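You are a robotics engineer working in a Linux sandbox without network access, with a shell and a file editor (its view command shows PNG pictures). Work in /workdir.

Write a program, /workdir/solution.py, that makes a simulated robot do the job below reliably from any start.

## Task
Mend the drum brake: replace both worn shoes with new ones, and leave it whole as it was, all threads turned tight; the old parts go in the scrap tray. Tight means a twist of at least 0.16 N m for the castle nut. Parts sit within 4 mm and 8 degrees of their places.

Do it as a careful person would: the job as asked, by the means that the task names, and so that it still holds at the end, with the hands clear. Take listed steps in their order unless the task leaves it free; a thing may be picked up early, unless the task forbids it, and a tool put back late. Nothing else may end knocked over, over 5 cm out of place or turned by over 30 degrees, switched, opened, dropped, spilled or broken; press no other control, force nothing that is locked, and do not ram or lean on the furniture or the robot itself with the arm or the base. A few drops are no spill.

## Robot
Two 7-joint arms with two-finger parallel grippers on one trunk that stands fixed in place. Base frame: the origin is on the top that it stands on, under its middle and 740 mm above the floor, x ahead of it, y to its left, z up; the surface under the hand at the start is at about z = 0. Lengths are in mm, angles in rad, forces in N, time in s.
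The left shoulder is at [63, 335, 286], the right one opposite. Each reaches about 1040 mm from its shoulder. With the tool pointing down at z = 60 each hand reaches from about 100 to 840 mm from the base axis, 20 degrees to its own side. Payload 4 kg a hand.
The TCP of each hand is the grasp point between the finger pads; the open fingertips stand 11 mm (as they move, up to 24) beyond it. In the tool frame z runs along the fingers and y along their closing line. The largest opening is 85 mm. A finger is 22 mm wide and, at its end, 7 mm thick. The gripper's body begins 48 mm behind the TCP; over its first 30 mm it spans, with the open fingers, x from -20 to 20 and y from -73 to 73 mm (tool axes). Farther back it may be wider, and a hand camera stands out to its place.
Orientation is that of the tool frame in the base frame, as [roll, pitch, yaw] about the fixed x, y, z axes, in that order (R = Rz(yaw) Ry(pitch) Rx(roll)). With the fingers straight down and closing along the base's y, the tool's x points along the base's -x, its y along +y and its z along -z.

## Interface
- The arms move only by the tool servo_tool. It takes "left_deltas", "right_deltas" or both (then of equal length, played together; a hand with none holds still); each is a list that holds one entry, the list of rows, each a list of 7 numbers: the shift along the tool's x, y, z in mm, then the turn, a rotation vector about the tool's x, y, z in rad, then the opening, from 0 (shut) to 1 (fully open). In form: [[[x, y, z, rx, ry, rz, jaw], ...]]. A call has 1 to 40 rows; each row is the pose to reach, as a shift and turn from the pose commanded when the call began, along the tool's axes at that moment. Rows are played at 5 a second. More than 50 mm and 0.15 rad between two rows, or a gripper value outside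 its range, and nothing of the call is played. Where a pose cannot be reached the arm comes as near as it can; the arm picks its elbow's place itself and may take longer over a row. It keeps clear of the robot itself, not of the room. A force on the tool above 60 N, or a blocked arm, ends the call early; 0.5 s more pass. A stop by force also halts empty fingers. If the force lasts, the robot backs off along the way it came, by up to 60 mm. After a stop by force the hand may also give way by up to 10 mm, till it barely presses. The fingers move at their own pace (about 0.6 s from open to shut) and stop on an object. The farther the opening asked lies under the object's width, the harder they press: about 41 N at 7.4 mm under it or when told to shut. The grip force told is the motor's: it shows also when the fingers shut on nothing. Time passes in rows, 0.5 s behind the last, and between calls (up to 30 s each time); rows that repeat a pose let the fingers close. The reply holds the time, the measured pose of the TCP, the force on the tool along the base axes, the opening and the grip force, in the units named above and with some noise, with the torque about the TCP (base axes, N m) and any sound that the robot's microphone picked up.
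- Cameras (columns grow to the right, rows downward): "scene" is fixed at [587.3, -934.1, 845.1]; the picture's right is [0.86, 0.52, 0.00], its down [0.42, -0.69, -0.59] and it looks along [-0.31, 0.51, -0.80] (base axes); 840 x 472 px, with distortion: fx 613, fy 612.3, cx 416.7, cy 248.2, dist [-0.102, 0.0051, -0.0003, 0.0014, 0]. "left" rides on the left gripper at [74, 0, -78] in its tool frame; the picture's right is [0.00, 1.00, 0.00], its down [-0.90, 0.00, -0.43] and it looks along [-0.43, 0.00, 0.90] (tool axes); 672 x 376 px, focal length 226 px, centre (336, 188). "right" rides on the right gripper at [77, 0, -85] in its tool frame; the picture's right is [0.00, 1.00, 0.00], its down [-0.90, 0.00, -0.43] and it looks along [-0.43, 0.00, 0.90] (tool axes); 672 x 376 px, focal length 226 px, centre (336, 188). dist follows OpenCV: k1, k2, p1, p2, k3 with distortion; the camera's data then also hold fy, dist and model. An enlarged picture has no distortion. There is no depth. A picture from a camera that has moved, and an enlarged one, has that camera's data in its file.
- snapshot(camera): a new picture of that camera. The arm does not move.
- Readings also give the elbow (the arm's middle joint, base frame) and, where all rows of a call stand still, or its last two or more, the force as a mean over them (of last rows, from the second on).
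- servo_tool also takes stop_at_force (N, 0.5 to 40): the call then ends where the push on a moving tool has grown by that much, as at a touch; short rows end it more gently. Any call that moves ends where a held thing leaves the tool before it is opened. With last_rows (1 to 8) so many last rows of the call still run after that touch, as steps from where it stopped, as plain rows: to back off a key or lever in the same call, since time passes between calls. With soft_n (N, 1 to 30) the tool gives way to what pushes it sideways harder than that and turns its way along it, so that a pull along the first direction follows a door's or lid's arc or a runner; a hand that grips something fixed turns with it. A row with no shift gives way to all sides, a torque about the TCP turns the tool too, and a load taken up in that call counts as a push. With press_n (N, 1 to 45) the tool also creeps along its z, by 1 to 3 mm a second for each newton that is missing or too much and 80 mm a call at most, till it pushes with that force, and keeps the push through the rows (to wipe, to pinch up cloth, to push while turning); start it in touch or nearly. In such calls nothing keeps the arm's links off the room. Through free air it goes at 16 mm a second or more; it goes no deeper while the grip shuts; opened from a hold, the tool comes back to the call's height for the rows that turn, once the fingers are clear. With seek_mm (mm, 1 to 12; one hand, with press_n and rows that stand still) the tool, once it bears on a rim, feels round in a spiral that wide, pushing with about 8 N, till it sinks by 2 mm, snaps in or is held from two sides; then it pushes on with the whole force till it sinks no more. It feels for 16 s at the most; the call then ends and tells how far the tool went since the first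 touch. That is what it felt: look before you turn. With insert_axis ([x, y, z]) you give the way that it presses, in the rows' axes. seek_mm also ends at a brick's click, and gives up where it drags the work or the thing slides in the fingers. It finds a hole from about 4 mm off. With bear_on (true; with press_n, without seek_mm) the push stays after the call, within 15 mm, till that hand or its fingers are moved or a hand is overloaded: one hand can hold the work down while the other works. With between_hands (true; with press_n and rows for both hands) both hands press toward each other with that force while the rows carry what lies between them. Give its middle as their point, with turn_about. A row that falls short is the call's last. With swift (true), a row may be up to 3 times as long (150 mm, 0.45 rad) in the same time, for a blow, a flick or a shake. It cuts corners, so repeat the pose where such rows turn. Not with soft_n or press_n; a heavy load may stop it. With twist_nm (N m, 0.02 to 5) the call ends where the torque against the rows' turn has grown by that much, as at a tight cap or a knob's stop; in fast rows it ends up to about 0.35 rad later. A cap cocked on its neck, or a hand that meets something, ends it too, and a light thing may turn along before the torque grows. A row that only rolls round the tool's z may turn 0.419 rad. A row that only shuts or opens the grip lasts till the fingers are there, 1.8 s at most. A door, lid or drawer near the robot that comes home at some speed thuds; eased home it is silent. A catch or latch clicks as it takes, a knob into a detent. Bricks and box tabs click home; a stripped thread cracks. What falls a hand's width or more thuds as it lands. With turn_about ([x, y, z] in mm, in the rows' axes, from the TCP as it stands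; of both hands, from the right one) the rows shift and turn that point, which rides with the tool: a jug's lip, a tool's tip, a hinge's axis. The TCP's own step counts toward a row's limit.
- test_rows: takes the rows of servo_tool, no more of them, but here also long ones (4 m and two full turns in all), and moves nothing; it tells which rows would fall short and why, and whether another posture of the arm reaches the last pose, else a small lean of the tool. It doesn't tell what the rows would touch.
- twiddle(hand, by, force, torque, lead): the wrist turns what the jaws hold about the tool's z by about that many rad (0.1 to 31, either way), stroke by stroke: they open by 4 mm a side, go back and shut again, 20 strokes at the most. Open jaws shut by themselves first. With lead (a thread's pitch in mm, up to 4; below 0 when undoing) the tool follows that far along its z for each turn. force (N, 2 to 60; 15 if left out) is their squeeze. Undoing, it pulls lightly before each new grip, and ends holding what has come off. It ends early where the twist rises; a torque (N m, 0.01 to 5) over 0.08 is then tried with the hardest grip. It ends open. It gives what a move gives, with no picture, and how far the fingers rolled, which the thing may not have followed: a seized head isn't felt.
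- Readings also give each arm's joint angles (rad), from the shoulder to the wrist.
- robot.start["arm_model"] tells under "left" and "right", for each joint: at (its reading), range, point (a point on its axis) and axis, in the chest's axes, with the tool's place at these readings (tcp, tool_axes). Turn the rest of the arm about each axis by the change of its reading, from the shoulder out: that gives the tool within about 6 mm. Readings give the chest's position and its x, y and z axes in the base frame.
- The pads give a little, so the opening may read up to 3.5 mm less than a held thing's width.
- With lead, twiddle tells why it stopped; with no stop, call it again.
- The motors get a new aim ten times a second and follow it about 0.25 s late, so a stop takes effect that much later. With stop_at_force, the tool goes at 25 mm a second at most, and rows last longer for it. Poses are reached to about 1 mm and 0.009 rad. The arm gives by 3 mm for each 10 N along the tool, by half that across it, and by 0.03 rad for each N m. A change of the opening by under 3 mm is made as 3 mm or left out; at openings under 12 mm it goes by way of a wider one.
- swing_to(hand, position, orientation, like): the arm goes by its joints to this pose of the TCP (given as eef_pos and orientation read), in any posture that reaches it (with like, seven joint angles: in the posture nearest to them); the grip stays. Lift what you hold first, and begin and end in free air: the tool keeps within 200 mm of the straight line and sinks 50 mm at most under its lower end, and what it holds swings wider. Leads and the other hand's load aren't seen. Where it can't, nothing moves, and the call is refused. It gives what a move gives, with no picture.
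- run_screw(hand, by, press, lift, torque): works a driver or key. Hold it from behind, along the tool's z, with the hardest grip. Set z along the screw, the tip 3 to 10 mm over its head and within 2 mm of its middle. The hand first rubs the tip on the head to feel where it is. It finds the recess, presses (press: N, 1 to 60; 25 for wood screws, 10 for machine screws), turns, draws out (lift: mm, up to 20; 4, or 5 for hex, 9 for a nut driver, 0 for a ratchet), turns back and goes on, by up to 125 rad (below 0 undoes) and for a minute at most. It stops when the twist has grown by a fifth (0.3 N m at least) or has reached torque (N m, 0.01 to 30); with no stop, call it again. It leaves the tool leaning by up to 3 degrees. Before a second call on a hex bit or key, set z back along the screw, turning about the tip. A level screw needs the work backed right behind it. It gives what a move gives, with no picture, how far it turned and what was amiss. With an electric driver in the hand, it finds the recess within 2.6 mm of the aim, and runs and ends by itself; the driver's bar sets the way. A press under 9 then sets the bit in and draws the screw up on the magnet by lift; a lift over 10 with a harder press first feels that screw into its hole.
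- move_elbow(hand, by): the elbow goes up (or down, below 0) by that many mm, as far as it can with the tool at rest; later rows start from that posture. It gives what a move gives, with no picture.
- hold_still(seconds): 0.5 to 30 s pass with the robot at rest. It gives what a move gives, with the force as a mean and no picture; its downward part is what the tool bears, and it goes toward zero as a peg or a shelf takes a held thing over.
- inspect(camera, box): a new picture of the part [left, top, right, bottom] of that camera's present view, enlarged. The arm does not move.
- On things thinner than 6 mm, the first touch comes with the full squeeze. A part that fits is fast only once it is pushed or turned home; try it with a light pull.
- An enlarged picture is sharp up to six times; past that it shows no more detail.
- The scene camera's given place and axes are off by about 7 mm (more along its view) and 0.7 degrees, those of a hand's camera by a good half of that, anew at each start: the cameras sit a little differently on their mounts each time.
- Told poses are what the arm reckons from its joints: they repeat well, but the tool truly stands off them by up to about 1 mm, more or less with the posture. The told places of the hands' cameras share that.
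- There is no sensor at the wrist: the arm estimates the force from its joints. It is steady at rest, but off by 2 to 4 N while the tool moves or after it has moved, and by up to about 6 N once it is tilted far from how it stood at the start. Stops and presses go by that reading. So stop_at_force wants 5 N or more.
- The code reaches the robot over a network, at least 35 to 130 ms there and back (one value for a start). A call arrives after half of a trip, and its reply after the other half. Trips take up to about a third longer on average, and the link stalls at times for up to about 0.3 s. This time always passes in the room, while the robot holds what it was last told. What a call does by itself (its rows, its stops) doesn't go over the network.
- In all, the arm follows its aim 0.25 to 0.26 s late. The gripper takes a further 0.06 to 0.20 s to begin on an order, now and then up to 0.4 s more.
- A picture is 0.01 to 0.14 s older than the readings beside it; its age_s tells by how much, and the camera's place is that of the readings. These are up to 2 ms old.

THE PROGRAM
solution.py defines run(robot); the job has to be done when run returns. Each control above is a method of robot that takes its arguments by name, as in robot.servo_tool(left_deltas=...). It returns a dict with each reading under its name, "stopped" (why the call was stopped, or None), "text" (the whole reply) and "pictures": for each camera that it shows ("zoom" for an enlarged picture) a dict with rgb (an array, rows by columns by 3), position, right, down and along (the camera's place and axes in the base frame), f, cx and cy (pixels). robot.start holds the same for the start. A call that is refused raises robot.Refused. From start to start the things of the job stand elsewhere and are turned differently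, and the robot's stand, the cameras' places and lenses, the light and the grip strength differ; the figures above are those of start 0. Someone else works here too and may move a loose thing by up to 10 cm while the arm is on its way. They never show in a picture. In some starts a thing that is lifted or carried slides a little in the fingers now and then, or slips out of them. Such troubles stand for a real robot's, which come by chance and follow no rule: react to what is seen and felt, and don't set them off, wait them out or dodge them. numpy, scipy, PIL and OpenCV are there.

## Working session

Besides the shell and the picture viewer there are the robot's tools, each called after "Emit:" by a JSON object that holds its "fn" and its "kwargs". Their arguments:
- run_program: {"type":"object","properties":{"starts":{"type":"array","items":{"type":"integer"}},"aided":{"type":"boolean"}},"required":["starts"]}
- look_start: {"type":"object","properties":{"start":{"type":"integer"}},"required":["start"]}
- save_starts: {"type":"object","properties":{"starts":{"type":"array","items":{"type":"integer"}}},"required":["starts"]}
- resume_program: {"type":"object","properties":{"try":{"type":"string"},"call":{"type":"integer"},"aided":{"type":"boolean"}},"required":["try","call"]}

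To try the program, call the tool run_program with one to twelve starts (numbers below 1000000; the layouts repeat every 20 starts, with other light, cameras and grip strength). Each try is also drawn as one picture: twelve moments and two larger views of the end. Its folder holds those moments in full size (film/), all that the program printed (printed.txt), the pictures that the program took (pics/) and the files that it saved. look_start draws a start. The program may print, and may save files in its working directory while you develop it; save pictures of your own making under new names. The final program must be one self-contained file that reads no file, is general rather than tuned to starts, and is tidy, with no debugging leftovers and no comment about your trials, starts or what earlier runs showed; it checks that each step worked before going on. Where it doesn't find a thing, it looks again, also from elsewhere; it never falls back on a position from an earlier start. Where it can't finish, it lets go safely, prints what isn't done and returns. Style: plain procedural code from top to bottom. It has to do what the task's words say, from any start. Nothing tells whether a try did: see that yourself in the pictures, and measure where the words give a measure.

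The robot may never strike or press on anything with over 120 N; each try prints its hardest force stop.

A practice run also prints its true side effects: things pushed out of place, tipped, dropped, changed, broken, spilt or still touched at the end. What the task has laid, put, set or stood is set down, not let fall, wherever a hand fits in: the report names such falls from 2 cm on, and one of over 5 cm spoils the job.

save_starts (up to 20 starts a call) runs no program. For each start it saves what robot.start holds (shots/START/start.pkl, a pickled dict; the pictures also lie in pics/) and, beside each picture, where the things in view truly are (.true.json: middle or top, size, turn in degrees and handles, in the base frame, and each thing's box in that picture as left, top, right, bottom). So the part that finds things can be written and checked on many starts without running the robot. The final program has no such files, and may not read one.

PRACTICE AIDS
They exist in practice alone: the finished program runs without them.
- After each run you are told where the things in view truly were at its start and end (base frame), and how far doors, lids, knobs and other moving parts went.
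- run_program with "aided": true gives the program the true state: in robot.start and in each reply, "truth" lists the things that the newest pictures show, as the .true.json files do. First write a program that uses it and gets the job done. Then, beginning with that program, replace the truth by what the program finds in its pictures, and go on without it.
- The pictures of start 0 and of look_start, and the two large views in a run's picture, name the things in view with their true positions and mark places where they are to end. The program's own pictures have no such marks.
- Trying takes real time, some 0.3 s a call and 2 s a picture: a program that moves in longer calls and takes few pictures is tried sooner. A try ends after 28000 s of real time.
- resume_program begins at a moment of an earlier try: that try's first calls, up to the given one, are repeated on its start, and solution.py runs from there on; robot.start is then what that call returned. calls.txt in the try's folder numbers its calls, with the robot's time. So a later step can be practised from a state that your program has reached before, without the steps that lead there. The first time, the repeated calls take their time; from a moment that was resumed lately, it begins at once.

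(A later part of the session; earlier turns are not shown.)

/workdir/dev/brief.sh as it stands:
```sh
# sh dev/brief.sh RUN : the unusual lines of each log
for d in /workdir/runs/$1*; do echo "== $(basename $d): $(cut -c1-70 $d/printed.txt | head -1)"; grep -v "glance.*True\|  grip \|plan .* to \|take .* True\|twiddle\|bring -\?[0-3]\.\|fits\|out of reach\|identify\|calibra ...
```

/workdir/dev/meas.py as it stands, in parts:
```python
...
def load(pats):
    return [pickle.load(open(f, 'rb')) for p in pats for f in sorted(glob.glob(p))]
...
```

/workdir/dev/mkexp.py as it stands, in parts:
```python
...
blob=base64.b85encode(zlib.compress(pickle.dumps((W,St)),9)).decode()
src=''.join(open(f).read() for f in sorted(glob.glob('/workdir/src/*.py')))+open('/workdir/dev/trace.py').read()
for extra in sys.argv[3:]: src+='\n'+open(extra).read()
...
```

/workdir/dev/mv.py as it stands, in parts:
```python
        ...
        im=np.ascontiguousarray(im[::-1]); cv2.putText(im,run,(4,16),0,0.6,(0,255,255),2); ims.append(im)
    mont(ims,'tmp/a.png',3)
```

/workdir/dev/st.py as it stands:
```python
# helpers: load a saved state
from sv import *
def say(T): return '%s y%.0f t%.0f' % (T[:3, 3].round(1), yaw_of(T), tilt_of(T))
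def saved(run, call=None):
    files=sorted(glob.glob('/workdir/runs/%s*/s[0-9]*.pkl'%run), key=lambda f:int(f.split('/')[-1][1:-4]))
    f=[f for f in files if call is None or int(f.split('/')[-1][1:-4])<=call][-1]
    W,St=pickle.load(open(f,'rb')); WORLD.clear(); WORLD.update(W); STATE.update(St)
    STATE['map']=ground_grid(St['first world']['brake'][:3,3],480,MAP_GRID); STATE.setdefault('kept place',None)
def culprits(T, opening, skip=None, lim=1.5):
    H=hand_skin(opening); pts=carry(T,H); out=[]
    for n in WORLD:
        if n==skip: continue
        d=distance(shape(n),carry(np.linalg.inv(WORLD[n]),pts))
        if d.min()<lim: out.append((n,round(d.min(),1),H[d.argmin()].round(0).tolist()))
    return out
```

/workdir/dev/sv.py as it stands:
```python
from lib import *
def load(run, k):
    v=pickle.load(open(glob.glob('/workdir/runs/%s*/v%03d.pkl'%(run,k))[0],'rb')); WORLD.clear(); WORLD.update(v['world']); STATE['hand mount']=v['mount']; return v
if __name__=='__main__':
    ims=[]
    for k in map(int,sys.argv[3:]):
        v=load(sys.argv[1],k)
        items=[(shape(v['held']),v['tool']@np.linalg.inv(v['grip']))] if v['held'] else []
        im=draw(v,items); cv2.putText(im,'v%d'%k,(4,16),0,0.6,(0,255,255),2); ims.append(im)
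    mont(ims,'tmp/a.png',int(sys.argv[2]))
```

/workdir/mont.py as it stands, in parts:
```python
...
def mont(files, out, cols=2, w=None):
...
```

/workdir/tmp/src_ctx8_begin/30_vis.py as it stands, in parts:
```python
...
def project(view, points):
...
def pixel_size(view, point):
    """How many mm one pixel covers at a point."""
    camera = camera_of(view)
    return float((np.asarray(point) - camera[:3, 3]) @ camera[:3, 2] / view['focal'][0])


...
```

```bash
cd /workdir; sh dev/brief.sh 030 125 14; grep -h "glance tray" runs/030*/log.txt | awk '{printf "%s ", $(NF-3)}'
```

```text
== 030_start212: The brake is mended.
== 030_start213: The brake is mended.
107 462 ! the held thing left the tool [348.3, -215.8, 68.8]
107 462 bring inf F [ 1.5 -0.5 -1.4]
109 465 glance second spring False [ 333.4 -215.7 45.7] y-0.1 t0.4 q 0.19 0.17 0.15 0.14 v23 
126 514 HUNT second spring [ 333. -216. 46.] True [ 330.9 -209.6 5.9] y-6.0 t46.0 .50 0.49 0.47 0.47 v31 23s 
== 030_start214: The brake is mended.
168 594 bring 4.0 F [-0.2 -1. 0.6]
172 600 glance first new shoe False [ 366.9 -467.4 45. ] y134.6 t0.0 q 0.40 0.41 0.83 0.82 v35 
== 030_start215: Stopped: the drum could not be brought to its place. Not done: take of
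 76 382 bring 16.6 F [ 0.9 3.8 -1.2]
 81 389 glance drum False [ 573.8 -600.2 16.6] y90.0 t0.2 q 0.30 0.30 0.36 0.34 v17 
 98 438 HUNT drum [ 574. -600. 44.] True [ 582.7 -605.8 16.1] y89.6 t13.9 .14 0.14 0.23 0.23 v25 29s 
111 482 bring 15.7 F [ 0.6 0.9 -2. ]
116 489 glance drum False [ 573.6 -600.2 15.6] y90.1 t0.2 q 0.33 0.32 0.39 0.40 v28 
133 539 HUNT drum [ 574. -600. 43.] True [ 582.4 -605.3 16. ] y89.5 t13.8 .12 0.12 0.23 0.23 v36 30s 
146 584 bring 15.8 F [ 0.9 1.9 -2.9]
151 591 glance drum False [ 573.3 -599.8 15.6] y90.0 t0.2 q 0.33 0.34 0.54 0.81 v39 
168 639 HUNT drum [ 573. -600. 43.] True [ 581.9 -604.8 15.6] y89.5 t13.4 .10 0.12 0.23 0.22 v47 25s 
181 680 bring 15.5 F [-0.1 1.6 -2.4]
186 687 glance drum False [ 573.2 -599.7 15.4] y90.1 t0.2 q 0.30 0.31 0.36 0.38 v50 
203 735 HUNT drum [ 573. -600. 43.] True [ 582. -605. 15.7] y89.6 t13.5 .12 0.12 0.23 0.23 v58 24s 
216 775 bring 15.2 F [ 1.1 1.8 -3.5]
221 783 glance drum False [ 573.7 -600.1 15.1] y90.1 t0.2 q 0.31 0.32 0.41 0.41 v61 
== 030_start216: The brake is mended.
== 030_start217: Stopped: the first worn shoe was not found. Not done: lay the worn sho
125 506 ! the held thing left the tool [264.1, -254.3, 93.4]
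127 509 glance first worn shoe False [ 289.7 -305.2 58.4] y135.7 t0.4 q 0.15 0.14 0.14 0.13 v26 
147 588 examine first worn shoe False 
155 633 examine first worn shoe False 
163 680 examine first worn shoe False 
163 680 HUNT first worn shoe [ 266. -282. 72.] False [ 289.7 -305.2 58.4] y135.7 t0.4 .07 0.07 0.04 0.04 v42 148s 
173 735 changed [[281.0, -262.0], [417.0, -622.0], [211.0, -334.0]]
189 800 examine first worn shoe False 
197 847 examine first worn shoe False 
205 894 examine first worn shoe False 
205 894 HUNT first worn shoe [ 281. -262. 5.] False [ 289.7 -305.2 58.4] y135.7 t0.4 .13 0.14 0.12 0.14 v62 154s 
223 993 examine first worn shoe False 
231 1039 examine first worn shoe False 
231 1039 HUNT first worn shoe [ 417. -622. 5.] False [ 289.7 -305.2 58.4] y135.7 t0.4 .11 0.14 0.09 0.10 v74 109s 
== 030_start218: The brake is mended.
162 585 take first new shoe False w 17.9 z 89
164 588 glance first new shoe False [ 515.5 -524.2 0. ] y-178.5 t0.0 q 0.05 0.05 0.07 0.07 v34 
172 606 examine first new shoe False 
188 699 HUNT first new shoe [ 482. -525. 14.] True [ 526.9 -581.1 0.5] y-175.7 t0.0 .19 0.20 0.84 0.84 v46 75s 
== 030_start219: Stopped: the first worn shoe was not found. Not done: lay the worn sho
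 37 294 ! the held thing left the tool [254.2, -541.6, 65.6]
 37 294 bring inf F [-1.6 -0.4 -0.9]
 39 297 glance nut False [ 254.2 -541.7 40. ] y85.7 t0.1 q 0.13 0.13 0.16 0.18 v10 
 56 333 HUNT nut [ 254. -542. 48.] True [ 263.7 -528.3 0.4] y20.4 t0.0 .26 0.25 0.85 0.85 v18 21s 
135 549 ! the held thing left the tool [272.4, -285.0, 98.0]
137 553 glance first worn shoe False [ 297.8 -335.8 62.7] y135.5 t0.2 q 0.16 0.15 0.16 0.19 v33 
158 630 examine first worn shoe False 
166 676 examine first worn shoe False 
174 722 examine first worn shoe False 
174 722 HUNT first worn shoe [ 274. -312. 76.] False [ 297.8 -335.8 62.7] y135.5 t0.2 .14 0.15 0.08 0.08 v49 158s 
184 776 changed [[263.0, -286.0], [333.0, -574.0], [275.0, -658.0]]
202 846 examine first worn shoe False 
210 892 examine first worn shoe False 
218 937 examine first worn shoe False 
== 030_start220: The brake is mended.
== 030_start221: The brake is mended.
== 030_start223: The brake is mended.
== 030_start224: The brake is mended.
169 599 bring 4.4 F [-0.2 3.1 2. ]
174 608 bring 6.4 F [0.8 0.8 5.3]
228 734 ! the held thing left the tool [265.3, -462.0, 110.5]
228 734 bring inf F [0.6 0.5 0.1]
230 737 glance second spring False [ 254.1 -449.8 87.9] y-52.9 t4.0 q 0.00 0.00 0.00 0.01 v46 
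247 789 HUNT second spring [ 254. -450. 88.] True [ 211.9 -481.4 5.9] y156.7 t45.8 .22 0.18 0.36 0.36 v54 22s 
265 855 glance second spring False [ 332.2 -599.9 12.3] y180.0 t4.0 q 0.30 0.30 0.53 0.54 v57 
282 903 HUNT second spring [ 332. -600. 12.] True [ 334.5 -597.5 6.2] y179.8 t46.2 .39 0.37 0.37 0.34 v65 18s 
307 987 ! the held thing left the tool [349.1, -554.7, 68.4]
307 987 bring inf F [-0.2 0.8 -0.2]
309 990 glance second spring False [ 333.7 -560.3 45.7] y-162.3 t1.7 q 0.22 0.18 0.23 0.22 v70 
325 1036 HUNT second spring [ 334. -560. 46.] True [ 324.3 -563.9 6. ] y22.4 t0.0 .37 0.56 0.61 0.61 v78 19s 
0.73 0.75 0.74 0.59 0.65 0.62 0.76 0.76 0.60 0.73 0.70 0.65 0.79 0.75 0.73 0.72 0.78 0.71 
```

```bash
cd /workdir; sed -n '/left the tool/,$p' runs/030_start217/log.txt | grep -v "out of reach" | head -9 | cut -c1-260; sed -n '/glance first worn shoe False/,$p' runs/030_start219/log.txt | grep -v "out of reach" | head -6 | cut -c1-260; python3 - <<'EOF'
import sys; sys.path.insert(0,'/workdir/dev')
from st import *
ims=[]
for run,ks,c in (('030_start217',(27,28,29,30),(257,-291,28)),('030_start219',(34,36),(243,-300,28))):
  for k in ks:
    v=load(run,k); u=project(v,np.array(c,float)); im=v['rgb'][...,::-1].copy(); x,y=np.clip(u.astype(int)-[110,90],0,[672-220,376-180]); im=cv2.resize(im[y:y+180,x:x+220],None,fx=2,fy=2,interpolation=cv2.INTER_CUBIC); cv2.putText(im,'%s v%d %.2f'%(run[-3:],k,pixel_size(v,c)),(4,16),0,0.6,(0,255,255),2); ims.append(im)
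mont(ims,'tmp/a.png',3)
EOF
```

```text
125  506     ! stopped in row 11 (right hand): the held thing left the tool; the commanded pose is now th [] [264.1, -254.3, 93.4]
127  509   glance first worn shoe False [ 289.7 -305.2   58.4] y135.7 t0.4 q 0.15 0.14 0.14 0.13 v26 
136  529     fits [ 300.8 -387.5   28.5] y68.8 t165.1 0.91 | [ 322.8 -320.    73.2] y-33.2 t98.2 0.80 | [ 134.9 -269.1   17.7] y-18.4 t116.1 0.80 |
136  529     places [[314.0, -354.0, 24.0], [323.0, -335.0, 40.0], [166.0, -268.0, 36.0]] 50s
147  588     fits [ 301.8 -387.4   33.7] y56.6 t172.0 0.44 | [ 298.9 -378.2   33. ] y57.2 t164.8 0.27 | [ 302.6 -389.3   26.9] y69.3 t21.8 0.26 |
147  588     identify [ 301.8 -387.4   34.4] y56.6 t172.0 q 0.44 v31 29s
147  588   examine first worn shoe False 
155  633     fits [ 342.5 -328.    11.2] y120.5 t83.7 0.28 | [ 303.6 -372.1   26.2] y50.4 t146.6 0.25 | [ 340.6 -328.5    8.2] y102.5 t81.3 0.24 |
155  633     identify [ 342.5 -328.    11.2] y120.5 t83.7 q 0.28 v35 34s
137  553   glance first worn shoe False [ 297.8 -335.8   62.7] y135.5 t0.2 q 0.16 0.15 0.16 0.19 v33 
146  572     fits [ 344.1 -322.9   13.6] y-47.5 t91.8 0.87 | [ 362.9 -314.9    9.2] y174.8 t111.6 0.80 | [ 380.2 -336.5   15.1] y162.0 t109.7 0.80 |
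146  572     places [[342.0, -341.0, 45.0], [337.0, -322.0, 33.0], [353.0, -339.0, 39.0]] 50s
158  630     fits [ 353.2 -338.1   15.9] y117.2 t81.8 0.27 | [ 348.1 -331.9   15.6] y-26.1 t82.6 0.27 | [ 374.3 -330.2   13. ] y158.1 t105.6 0.26 |
158  630     identify [ 353.2 -338.1   15.9] y117.2 t81.8 q 0.27 v38 36s
158  630   examine first worn shoe False 
```

View /workdir/tmp/a.png

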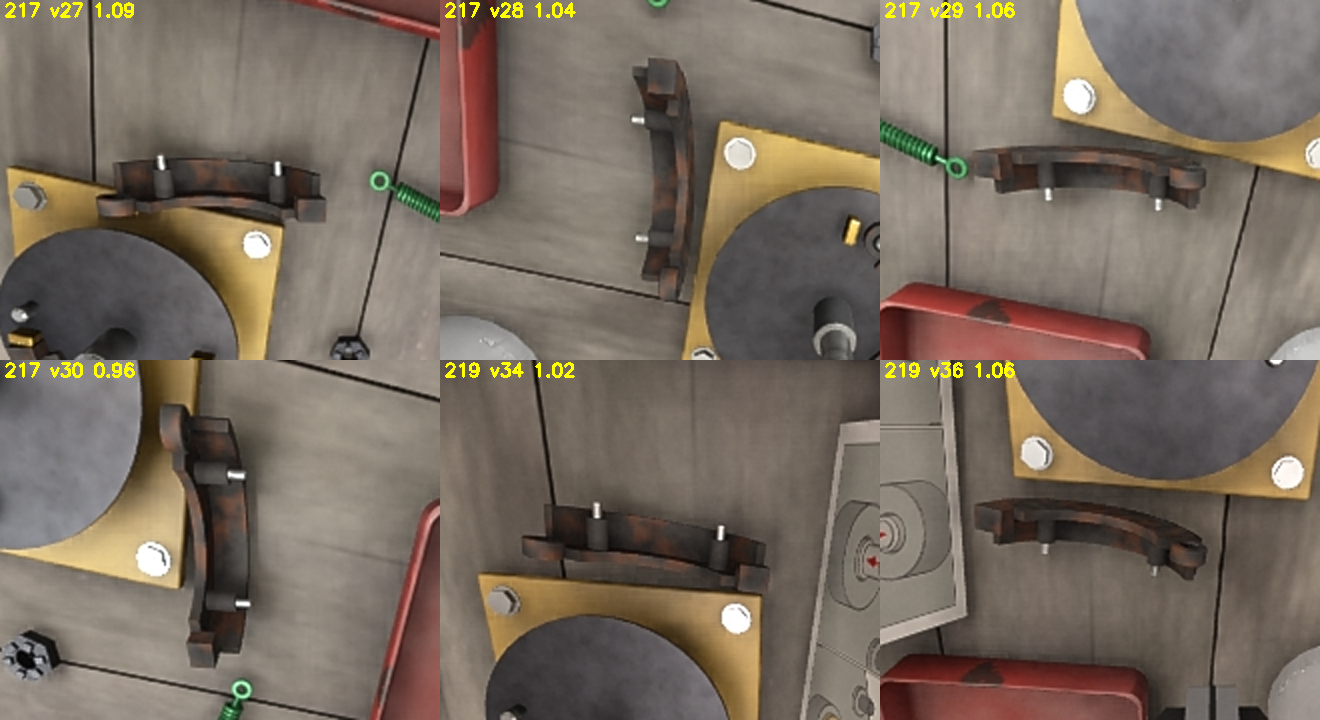

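```bash
cd /workdir && wc -l src/*.py && ls dev && cat src/00_head.py src/10_geom.py src/20_parts.py
```

```text
   18 src/00_head.py
  159 src/10_geom.py
  142 src/20_parts.py
  293 src/30_vis.py
  192 src/40_move.py
  175 src/45_plan.py
  154 src/50_survey.py
  147 src/55_find.py
  216 src/60_handle.py
  122 src/70_job.py
 1618 total
base.py
brief.sh
drop.py
e1.py
e10.py
e2.py
e3.py
e4.py
e5.py
e6.py
e7.py
e8.py
e9.py
ed.py
f1.py
f2.py
f3.py
f4.py
f5.py
freefit.py
g1.py
g2.py
g3.py
g4.py
gl.py
gview.py
h1.py
h2.py
h3.py
h4.py
h5.py
h6.py
h7.py
hb.py
hv.py
la.py
lf.py
lf2.py
lf3.py
lf4.py
lib.py
m1.py
m2.py
m3.py
m4.py
m5.py
meas.py
mkexp.py
mkres.py
mv.py
ortho.py
p1.py
p2.py
p3.py
p4.py
pk.py
st.py
sv.py
t1.py
t2.py
t3.py
t4.py
t5.py
t6.py
t7.py
t8.py
t9.py
tb.py
trace.py
u1.py
u2.py
u3.py
u4.py
u5.py
u6.py
w1.py
x1.py
x2.py
x3.py
x4.py
y1.py
y2.py
y3.py
y4.py
y5.py
y6.py
"""Replace both shoes of a drum brake, using the right arm and its hand camera."""
import functools
import itertools
import math

import cv2
import numpy as np
from scipy.ndimage import distance_transform_edt, label, maximum_filter1d
from scipy.spatial.transform import Rotation

STATE = {}
WORLD = {}


class Stuck(Exception):
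    """The job cannot go on."""


# ---------------------------------------------------------------- poses and solids

UP = np.array([0.0, 0.0, 1.0])
ON_ITS_SIDE = np.array([[0.0, 0.0, 1.0], [1.0, 0.0, 0.0], [0.0, 1.0, 0.0]])


def unit(heading):
    return np.array([math.cos(math.radians(heading)), math.sin(math.radians(heading)), 0.0])


def wrap(angle, period=360.0):
    return (angle + period / 2) % period - period / 2


def pose(position=(0, 0, 0), yaw=0.0, pitch=0.0, roll=0.0):
    """A 4 x 4 pose from a position and angles in degrees."""
    T = np.eye(4)
    T[:3, :3] = Rotation.from_euler('ZYX', [yaw, pitch, roll], degrees=True).as_matrix()
    T[:3, 3] = position
    return T


def carry(T, points):
    return np.asarray(points, float) @ T[:3, :3].T + T[:3, 3]


def shifted(T, by):
    return pose(by) @ T


def raised(T, by):
    return shifted(T, by * UP)


def yaw_of(T):
    return math.degrees(math.atan2(T[1, 0], T[0, 0]))


def tilt_of(T):
    return math.degrees(math.acos(np.clip(T[2, 2], -1, 1)))


def levelled(T):
    return pose(T[:3, 3], yaw_of(T))


def nudge(step):
    """The small motion given by three shifts in mm and three turns in degrees."""
    T = np.eye(4)
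    T[:3, :3] = Rotation.from_rotvec(np.radians(step[3:6])).as_matrix()
    T[:3, 3] = step[:3]
    return T


def disc(at, radius, z0, z1, bore=0.0, arc=None, show='nfs', axes=np.eye(3)):
    """An upright cylinder, tube or sector. show names the edges to trace: near rim, far rim, sides, contour."""
    return dict(at=np.array(at[:2], float), radius=radius, bore=bore, arc=arc, z=(z0, z1), show=show, axes=axes)


def prism(corners, z0, z1, bore=0.0, show='nfs', axes=np.eye(3)):
    """An upright prism over a convex outline, perhaps with a hole through its middle."""
    corners = np.array(corners, float)[:, :2]
    sides = np.roll(corners, -1, 0) - corners
    normals = sides[:, ::-1] * [1, -1] / np.linalg.norm(sides, axis=1, keepdims=True)
    normals *= np.sign(((corners - corners.mean(0)) * normals).sum(1))[:, None]
    return dict(at=corners.mean(0), corners=corners, normals=normals, bore=bore, arc=None, z=(z0, z1), show=show, axes=axes)


def block(at, length, width, z0, z1, yaw=0.0, **more):
    outline = np.array([[1, 1, 0], [-1, 1, 0], [-1, -1, 0], [1, -1, 0]]) * [length / 2, width / 2, 0]
    return prism(carry(pose((at[0], at[1], 0), yaw), outline), z0, z1, **more)


def hexagon(at, flats, z0, z1, yaw=0.0, **more):
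    return prism([at[:2] + flats / math.sqrt(3) * unit(yaw + 30 + 60 * k)[:2] for k in range(6)], z0, z1, **more)


def distance(solids, points):
    """How far the points lie outside the solids; below zero inside."""
    nearest = np.full(points.shape[:-1], 1e4)
    for s in solids:
        P = points @ s['axes']
        x, y = P[..., 0] - s['at'][0], P[..., 1] - s['at'][1]
        if 'corners' in s:
            walls = [x * n[0] + y * n[1] - (c - s['at']) @ n for c, n in zip(s['corners'], s['normals'])]
        else:
            walls = [np.sqrt(x * x + y * y) - s['radius']]
        if s['bore']:
            walls.append(s['bore'] - np.sqrt(x * x + y * y))
        if s['arc']:
            a, b = unit(s['arc'][0]), unit(s['arc'][1])
            walls += [x * a[1] - y * a[0], y * b[0] - x * b[1]]
        across, along = functools.reduce(np.maximum, walls), np.maximum(s['z'][0] - P[..., 2], P[..., 2] - s['z'][1])
        corner = np.sqrt(np.maximum(across, 0) ** 2 + np.maximum(along, 0) ** 2)
        nearest = np.minimum(nearest, corner + np.minimum(np.maximum(across, along), 0))
    return nearest


def outline(s, gap):
    """Points round a solid's ground plan, their outward normals, and its corners."""
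    points, normals, (a0, a1) = [], [], s['arc'] or (0, 360)
    for r, sign in ((s.get('radius'), 1), (s['bore'], -1)):
        if r:
            count = max(12, int(math.radians(a1 - a0) * r / gap))
            angles = np.radians(a0 + (a1 - a0) * (np.arange(count) + 0.5) / count)
            out = np.stack([np.cos(angles), np.sin(angles)], -1)
            points.append(s['at'] + r * out)
            normals.append(sign * out)
    if 'corners' in s:
        straight, corners = zip(s['corners'], np.roll(s['corners'], -1, 0), s['normals']), list(s['corners'])
    else:
        straight = [(s['at'] + s['bore'] * unit(a)[:2], s['at'] + s['radius'] * unit(a)[:2], unit(a + side)[:2])
                    for a, side in zip(s['arc'] or (), (-90, 90))]
        corners = [end for a, b, _ in straight for end in (a, b)]
    for a, b, normal in straight:
        count = max(2, int(np.linalg.norm(b - a) / gap))
        points.append(a + np.outer((np.arange(count) + 0.5) / count, b - a))
        normals.append(np.tile(normal, (count, 1)))
    return np.vstack(points), np.vstack(normals), corners


def skin(solids, gap):
    """Points on the rims and walls of the solids."""
    points = []
    for s in solids:
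        flat, _, corners = outline(s, gap)
        levels = np.linspace(*s['z'], int((s['z'][1] - s['z'][0]) / gap) + 2)
        points.append(np.array([[*p, z] for z in levels for p in [*flat, *corners]]) @ s['axes'].T)
    return np.vstack(points)


def edges(solids, eye, gap):
    """Points on the traced edges of the solids as seen from eye, and the edges' directions."""
    rows = []
    for s in (s for s in solids if s['show']):
        flat, normals, corners = outline(s, gap)
        local, seen_from, ones = [], eye @ s['axes'], np.ones((len(flat), 1))
        for z, other_z, sign in ((s['z'][1], s['z'][0], 1), (*s['z'], -1)):
            rim = np.hstack([flat, z * ones, normals[:, ::-1] * [-1, 1], 0 * ones, normals, sign * ones])
            if ('n' if sign * (seen_from[2] - other_z) > 0 else 'f') in s['show']:
                local.append(rim)
            elif 'c' in s['show']:
                local.append(rim[((seen_from[:2] - flat) * normals).sum(1) * sign * (seen_from[2] - z) < 0])
        if 's' in s['show']:
            x, y = seen_from[:2] - s['at']
            if not corners and math.hypot(x, y) > 1.5 * s['radius']:
                spread = math.degrees(math.acos(s['radius'] / math.hypot(x, y)))
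                corners = [s['at'] + s['radius'] * unit(math.degrees(math.atan2(y, x)) + k * spread)[:2] for k in (-1, 1)]
            count = max(1, int((s['z'][1] - s['z'][0]) / gap))
            for c in corners:
                out = (c - s['at']) / np.linalg.norm(c - s['at'])
                local.append([[*c, z, 0, 0, 1, *out, 0] for z in np.interp(np.arange(count) + 0.5, (0, count), s['z'])])
        if local:
            rows.append(np.vstack(local).reshape(-1, 3, 3) @ s['axes'].T)
    points, ways, outward = np.vstack(rows).transpose(1, 0, 2)
    exposed = distance(solids, points + 0.5 * outward) > 0.2
    return points[exposed], ways[exposed]


# ---------------------------------------------------------------- the parts, each in its own frame

def finger_solids(opening):
    """Pads, fingers and links of the gripper in the tool's frame."""
    half, tip = opening / 2, tip_reach(opening)
    solids = []
    for side in (1, -1):
        for width, corners in (
                (11.2, [(half, tip), (half + 7.3, tip), (half + 7.3, tip - 38), (half, tip - 38)]),
                (8, [(half + 7, tip - 5), (half + 14.5, tip - 7), (half + 14.5, tip - 42), (half + 7, tip - 42)]),
                (8, [(half + 7, tip - 34), (half + 14.5, tip - 34), (half + 26, tip - 45), (half + 7, tip - 50)]),
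                (14, [(half + 20, tip - 48), (half + 26, tip - 44), (half + 31, tip - 47), (66 + half / 4, -66 - half / 2),
                      (58, -76 - half / 2)]),
                (14, [(half + 1.5, tip - 39), (half + 14, tip - 39), (20, -80), (7, -80)]),
                (19, [(half * 0.6 + 3, -42), (half * 0.6 + 17, -42), (20, -84), (7, -84)]),
                (15, [(0, -48), (22, -48), (43, -84), (0, -84)])):
            solids.append(prism(np.array(corners) * [side, 1], -width, width, axes=ON_ITS_SIDE))
    return solids


def tip_reach(opening):
    """How far the fingertips stand beyond the TCP."""
    return np.sqrt(57.5 ** 2 - (opening / 2 - 5.5) ** 2) - 33.0


@functools.cache
def hand_skin(opening):
    """Points on the whole hand, closest together at the fingers' ends."""
    solids = finger_solids(opening)
    return np.vstack([skin([s], 2.5 if s['corners'][:, 1].max() > 0 else 5.0) for s in solids] + [HAND_BODY])


def both(make):
    return make(1) + make(-1)


HAND_BODY = skin([disc((0, 0), 42, -340, -98), block((-46, 0), 24, 36, -123, -84), block((66, 0), 60, 36, -125, -80),
                  block((55, 0), 46, 92, -172, -133), block((0, 0), 40, 86, -100, -80)], 12.0)
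PLATE = [block((0, 0), 160.3, 160.3, 0, 8.5, show='n')] + \
    [s for x in (66.7, -66.7) for y in (66.7, -66.7) for s in (disc((x, y), 8.3, 8.5, 10.2, show='n'), disc((x, y), 6.5, 10, 16, show=''))]
BACKPLATE = [disc((0, 0), 69.5, 41, 45, show='n'), disc((0, 0), 30, 8, 41, show='')]
SPINDLE = [disc((0, 0), 10.5, 45, 75.6, show='ns'), disc((0, 0), 7.5, 75.6, 104, show='s'),
           disc((0, 0), 6, 104, 123, show='s'), disc((0, 0), 5, 123, 124.1, show='n')]
ANCHORS = both(lambda k: [disc((13.6 * k, 48.55 * k), 4, 45, 57, show='s'), disc((13.6 * k, 48.55 * k), 2.9, 57, 58.2, show='n'),
                          block((3.2 * k, -50.8 * k), 5, 13, 45, 58, show='n')])
BRAKE = PLATE + BACKPLATE + SPINDLE + ANCHORS
SHOE = [disc((0, 0), 53.3, 0, 5.1, bore=36.1, arc=(-68.2, 64.5), show='n'),
        disc((0, 0), 57.9, 0, 22.2, bore=53.2, arc=(-68.2, 63.9), show='n'),
        disc((0, 0), 62, 1, 21.2, bore=57.9, arc=(-62, 57.9), show='n'),
        disc((13.6, 48.55), 8.6, 0, 8, bore=4.8, show='n'),
        disc((0, 0), 57.9, 0, 12.2, bore=42, arc=(-80.2, -68.1), show='n')] + \
    both(lambda k: [disc((33.2, 30.2 * k), 4.8, 5, 19.4, show='ns'), disc((33.2, 30.2 * k), 2.2, 19.4, 26.2, show='s'),
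                    disc((33.2, 30.2 * k), 1.2, 26.2, 27.3, show='n')])
SPRING = [disc((0, 0), 5.55, -22, 22, axes=ON_ITS_SIDE, show='s'), disc((0, 0), 1.1, -28, 28, axes=ON_ITS_SIDE, show='s')] + \
    both(lambda k: [disc((33.2 * k, 0), 5.7, -1.2, 1.2, bore=3.1, show='c')])
DRUM = [disc((0, 0), 67, 28.6, 33.2, bore=8.2, show='n'), disc((0, 0), 67.3, 0.5, 28.6, bore=63, show='f'),
        disc((0, 0), 19.6, 33, 53.9, bore=8.3, show='ns')] + \
    [s for at in (56 * unit(72 * k) for k in range(5)) for s in (
        disc(at, 7.3, 33, 36.7, show='n'), disc(at, 3.8, 36.7, 49, show='s'), disc(at, 3, 49, 50.4, show='n'))]
WASHER = [disc((0, 0), 15, 0.3, 5.8, bore=8.2, show='nf')]
NUT = [hexagon(np.zeros(2), 24.1, 0, 11.5, bore=6.3)] + [block(9.1 * unit(60 * k), 4.1, 4.1, 11.5, 15.2, 60 * k, show='n') for k in range(6)]
TRAY = both(lambda k: [block((0, 78.6 * k), 148.4, 2.2, 0, 34.5, show='n'), block((84.1 * k, 0), 2.2, 137.6, 0, 34.5, show='n')]) + \
    [disc(np.sign(unit(a + 45)[:2]) * (74.2, 68.8), 11, 0, 34.5, bore=8.8, arc=(a, a + 90), show='n') for a in range(0, 360, 90)] + \
    [block((0, 0), 164, 154, 0, 4, show='')]
LEAFLET = [prism([(-96.5, 0), (55, 264), (60, 261), (96.5, 0)], -210, 210, axes=ON_ITS_SIDE)]
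ARM = [disc((0, 0), 55, 0, 350)]
SHAPES = dict(brake=BRAKE, shoe=SHOE, spring=SPRING, drum=DRUM, washer=WASHER, nut=NUT, tray=TRAY, leaflet=LEAFLET, arm=ARM)
SKINS = {name: skin(solids, 20.0 if name in ('leaflet', 'arm') else 5.0) for name, solids in SHAPES.items()}
STACK = dict(drum=47.0, washer=101.0, nut=107.0)


def kind(name):
    return name.split()[-1]


def shape(name):
    return SHAPES[kind(name)]


def middle(name):
    return (SKINS[kind(name)].min(0) + SKINS[kind(name)].max(0)) / 2


def girth(name):
    """The radius of a part's ground plan."""
    return np.linalg.norm((SKINS[kind(name)] - middle(name))[:, :2], axis=1).max()


def apart(name, A, B):
    """How far a part's farthest point moves from one pose to the other."""
    return np.linalg.norm(carry(A, SKINS[kind(name)]) - carry(B, SKINS[kind(name)]), axis=1).max()


def held_pose():
    return STATE['tool'] @ np.linalg.inv(STATE['grip'])


def others(name=None):
    """The shapes and poses of all known things but one, the hand's load included."""
    things = {**WORLD, STATE['held']: held_pose()} if STATE['held'] else WORLD
    return [(shape(other), T) for other, T in things.items() if other != name]


def gaps(points, limit, skip=None):
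    """How far each point lies from the known things, up to a limit."""
    gap = np.full(points.shape[:-1], float(limit))
    for name, T in WORLD.items():
        local, extent = carry(np.linalg.inv(T), points), SKINS[kind(name)]
        near = ((local > extent.min(0) - limit) & (local < extent.max(0) + limit)).all(-1)
        if name != skip and near.any():
            gap[near] = np.minimum(gap[near], distance(shape(name), local[near]))
    return gap


def lattice(reaches, steps):
    axes = [np.arange(-int(r / s), int(r / s) + 1) * s for r, s in zip(reaches, steps)]
    return np.stack(np.meshgrid(*axes, indexing='ij'), -1).reshape(-1, len(axes)).astype(float)


def rests(name, T):
    """Whether a part in that pose would touch the bench or another thing without lying inside it."""
    inner = (SKINS[kind(name)][:, None] + lattice([1.2] * 3, [1.2] * 3)).reshape(-1, 3)
    inner = carry(T, inner[distance(shape(name), inner) < -1])
    gap = np.minimum(gaps(inner, 6, name), inner[:, 2] + 1)
    return gap.min() < 6 and np.mean(gap < 0) < 0.06


def grounded(name, T):
    """The pose moved up or down a little, to where the part just touches what lies under it."""
    shifts = np.arange(-3, 3.1, 0.25)
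    points = carry(T, skin(shape(name), 2.5)) + shifts[:, None, None] * UP
    overlap = -np.minimum(gaps(points, 1, name), points[..., 2] - 0.4).min(1).clip(max=0)
    best = (overlap + 0.3 * shifts).argmin()
    return raised(T, shifts[best]) if best else T


def standing(name, turn, place):
    """A part's pose when it is turned like that, with its middle over the place and its lowest point on it."""
    points = carry(turn, SKINS[kind(name)])
    return shifted(turn, place - [*carry(turn, middle(name))[:2], points[:, 2].min() - 0.4])
```

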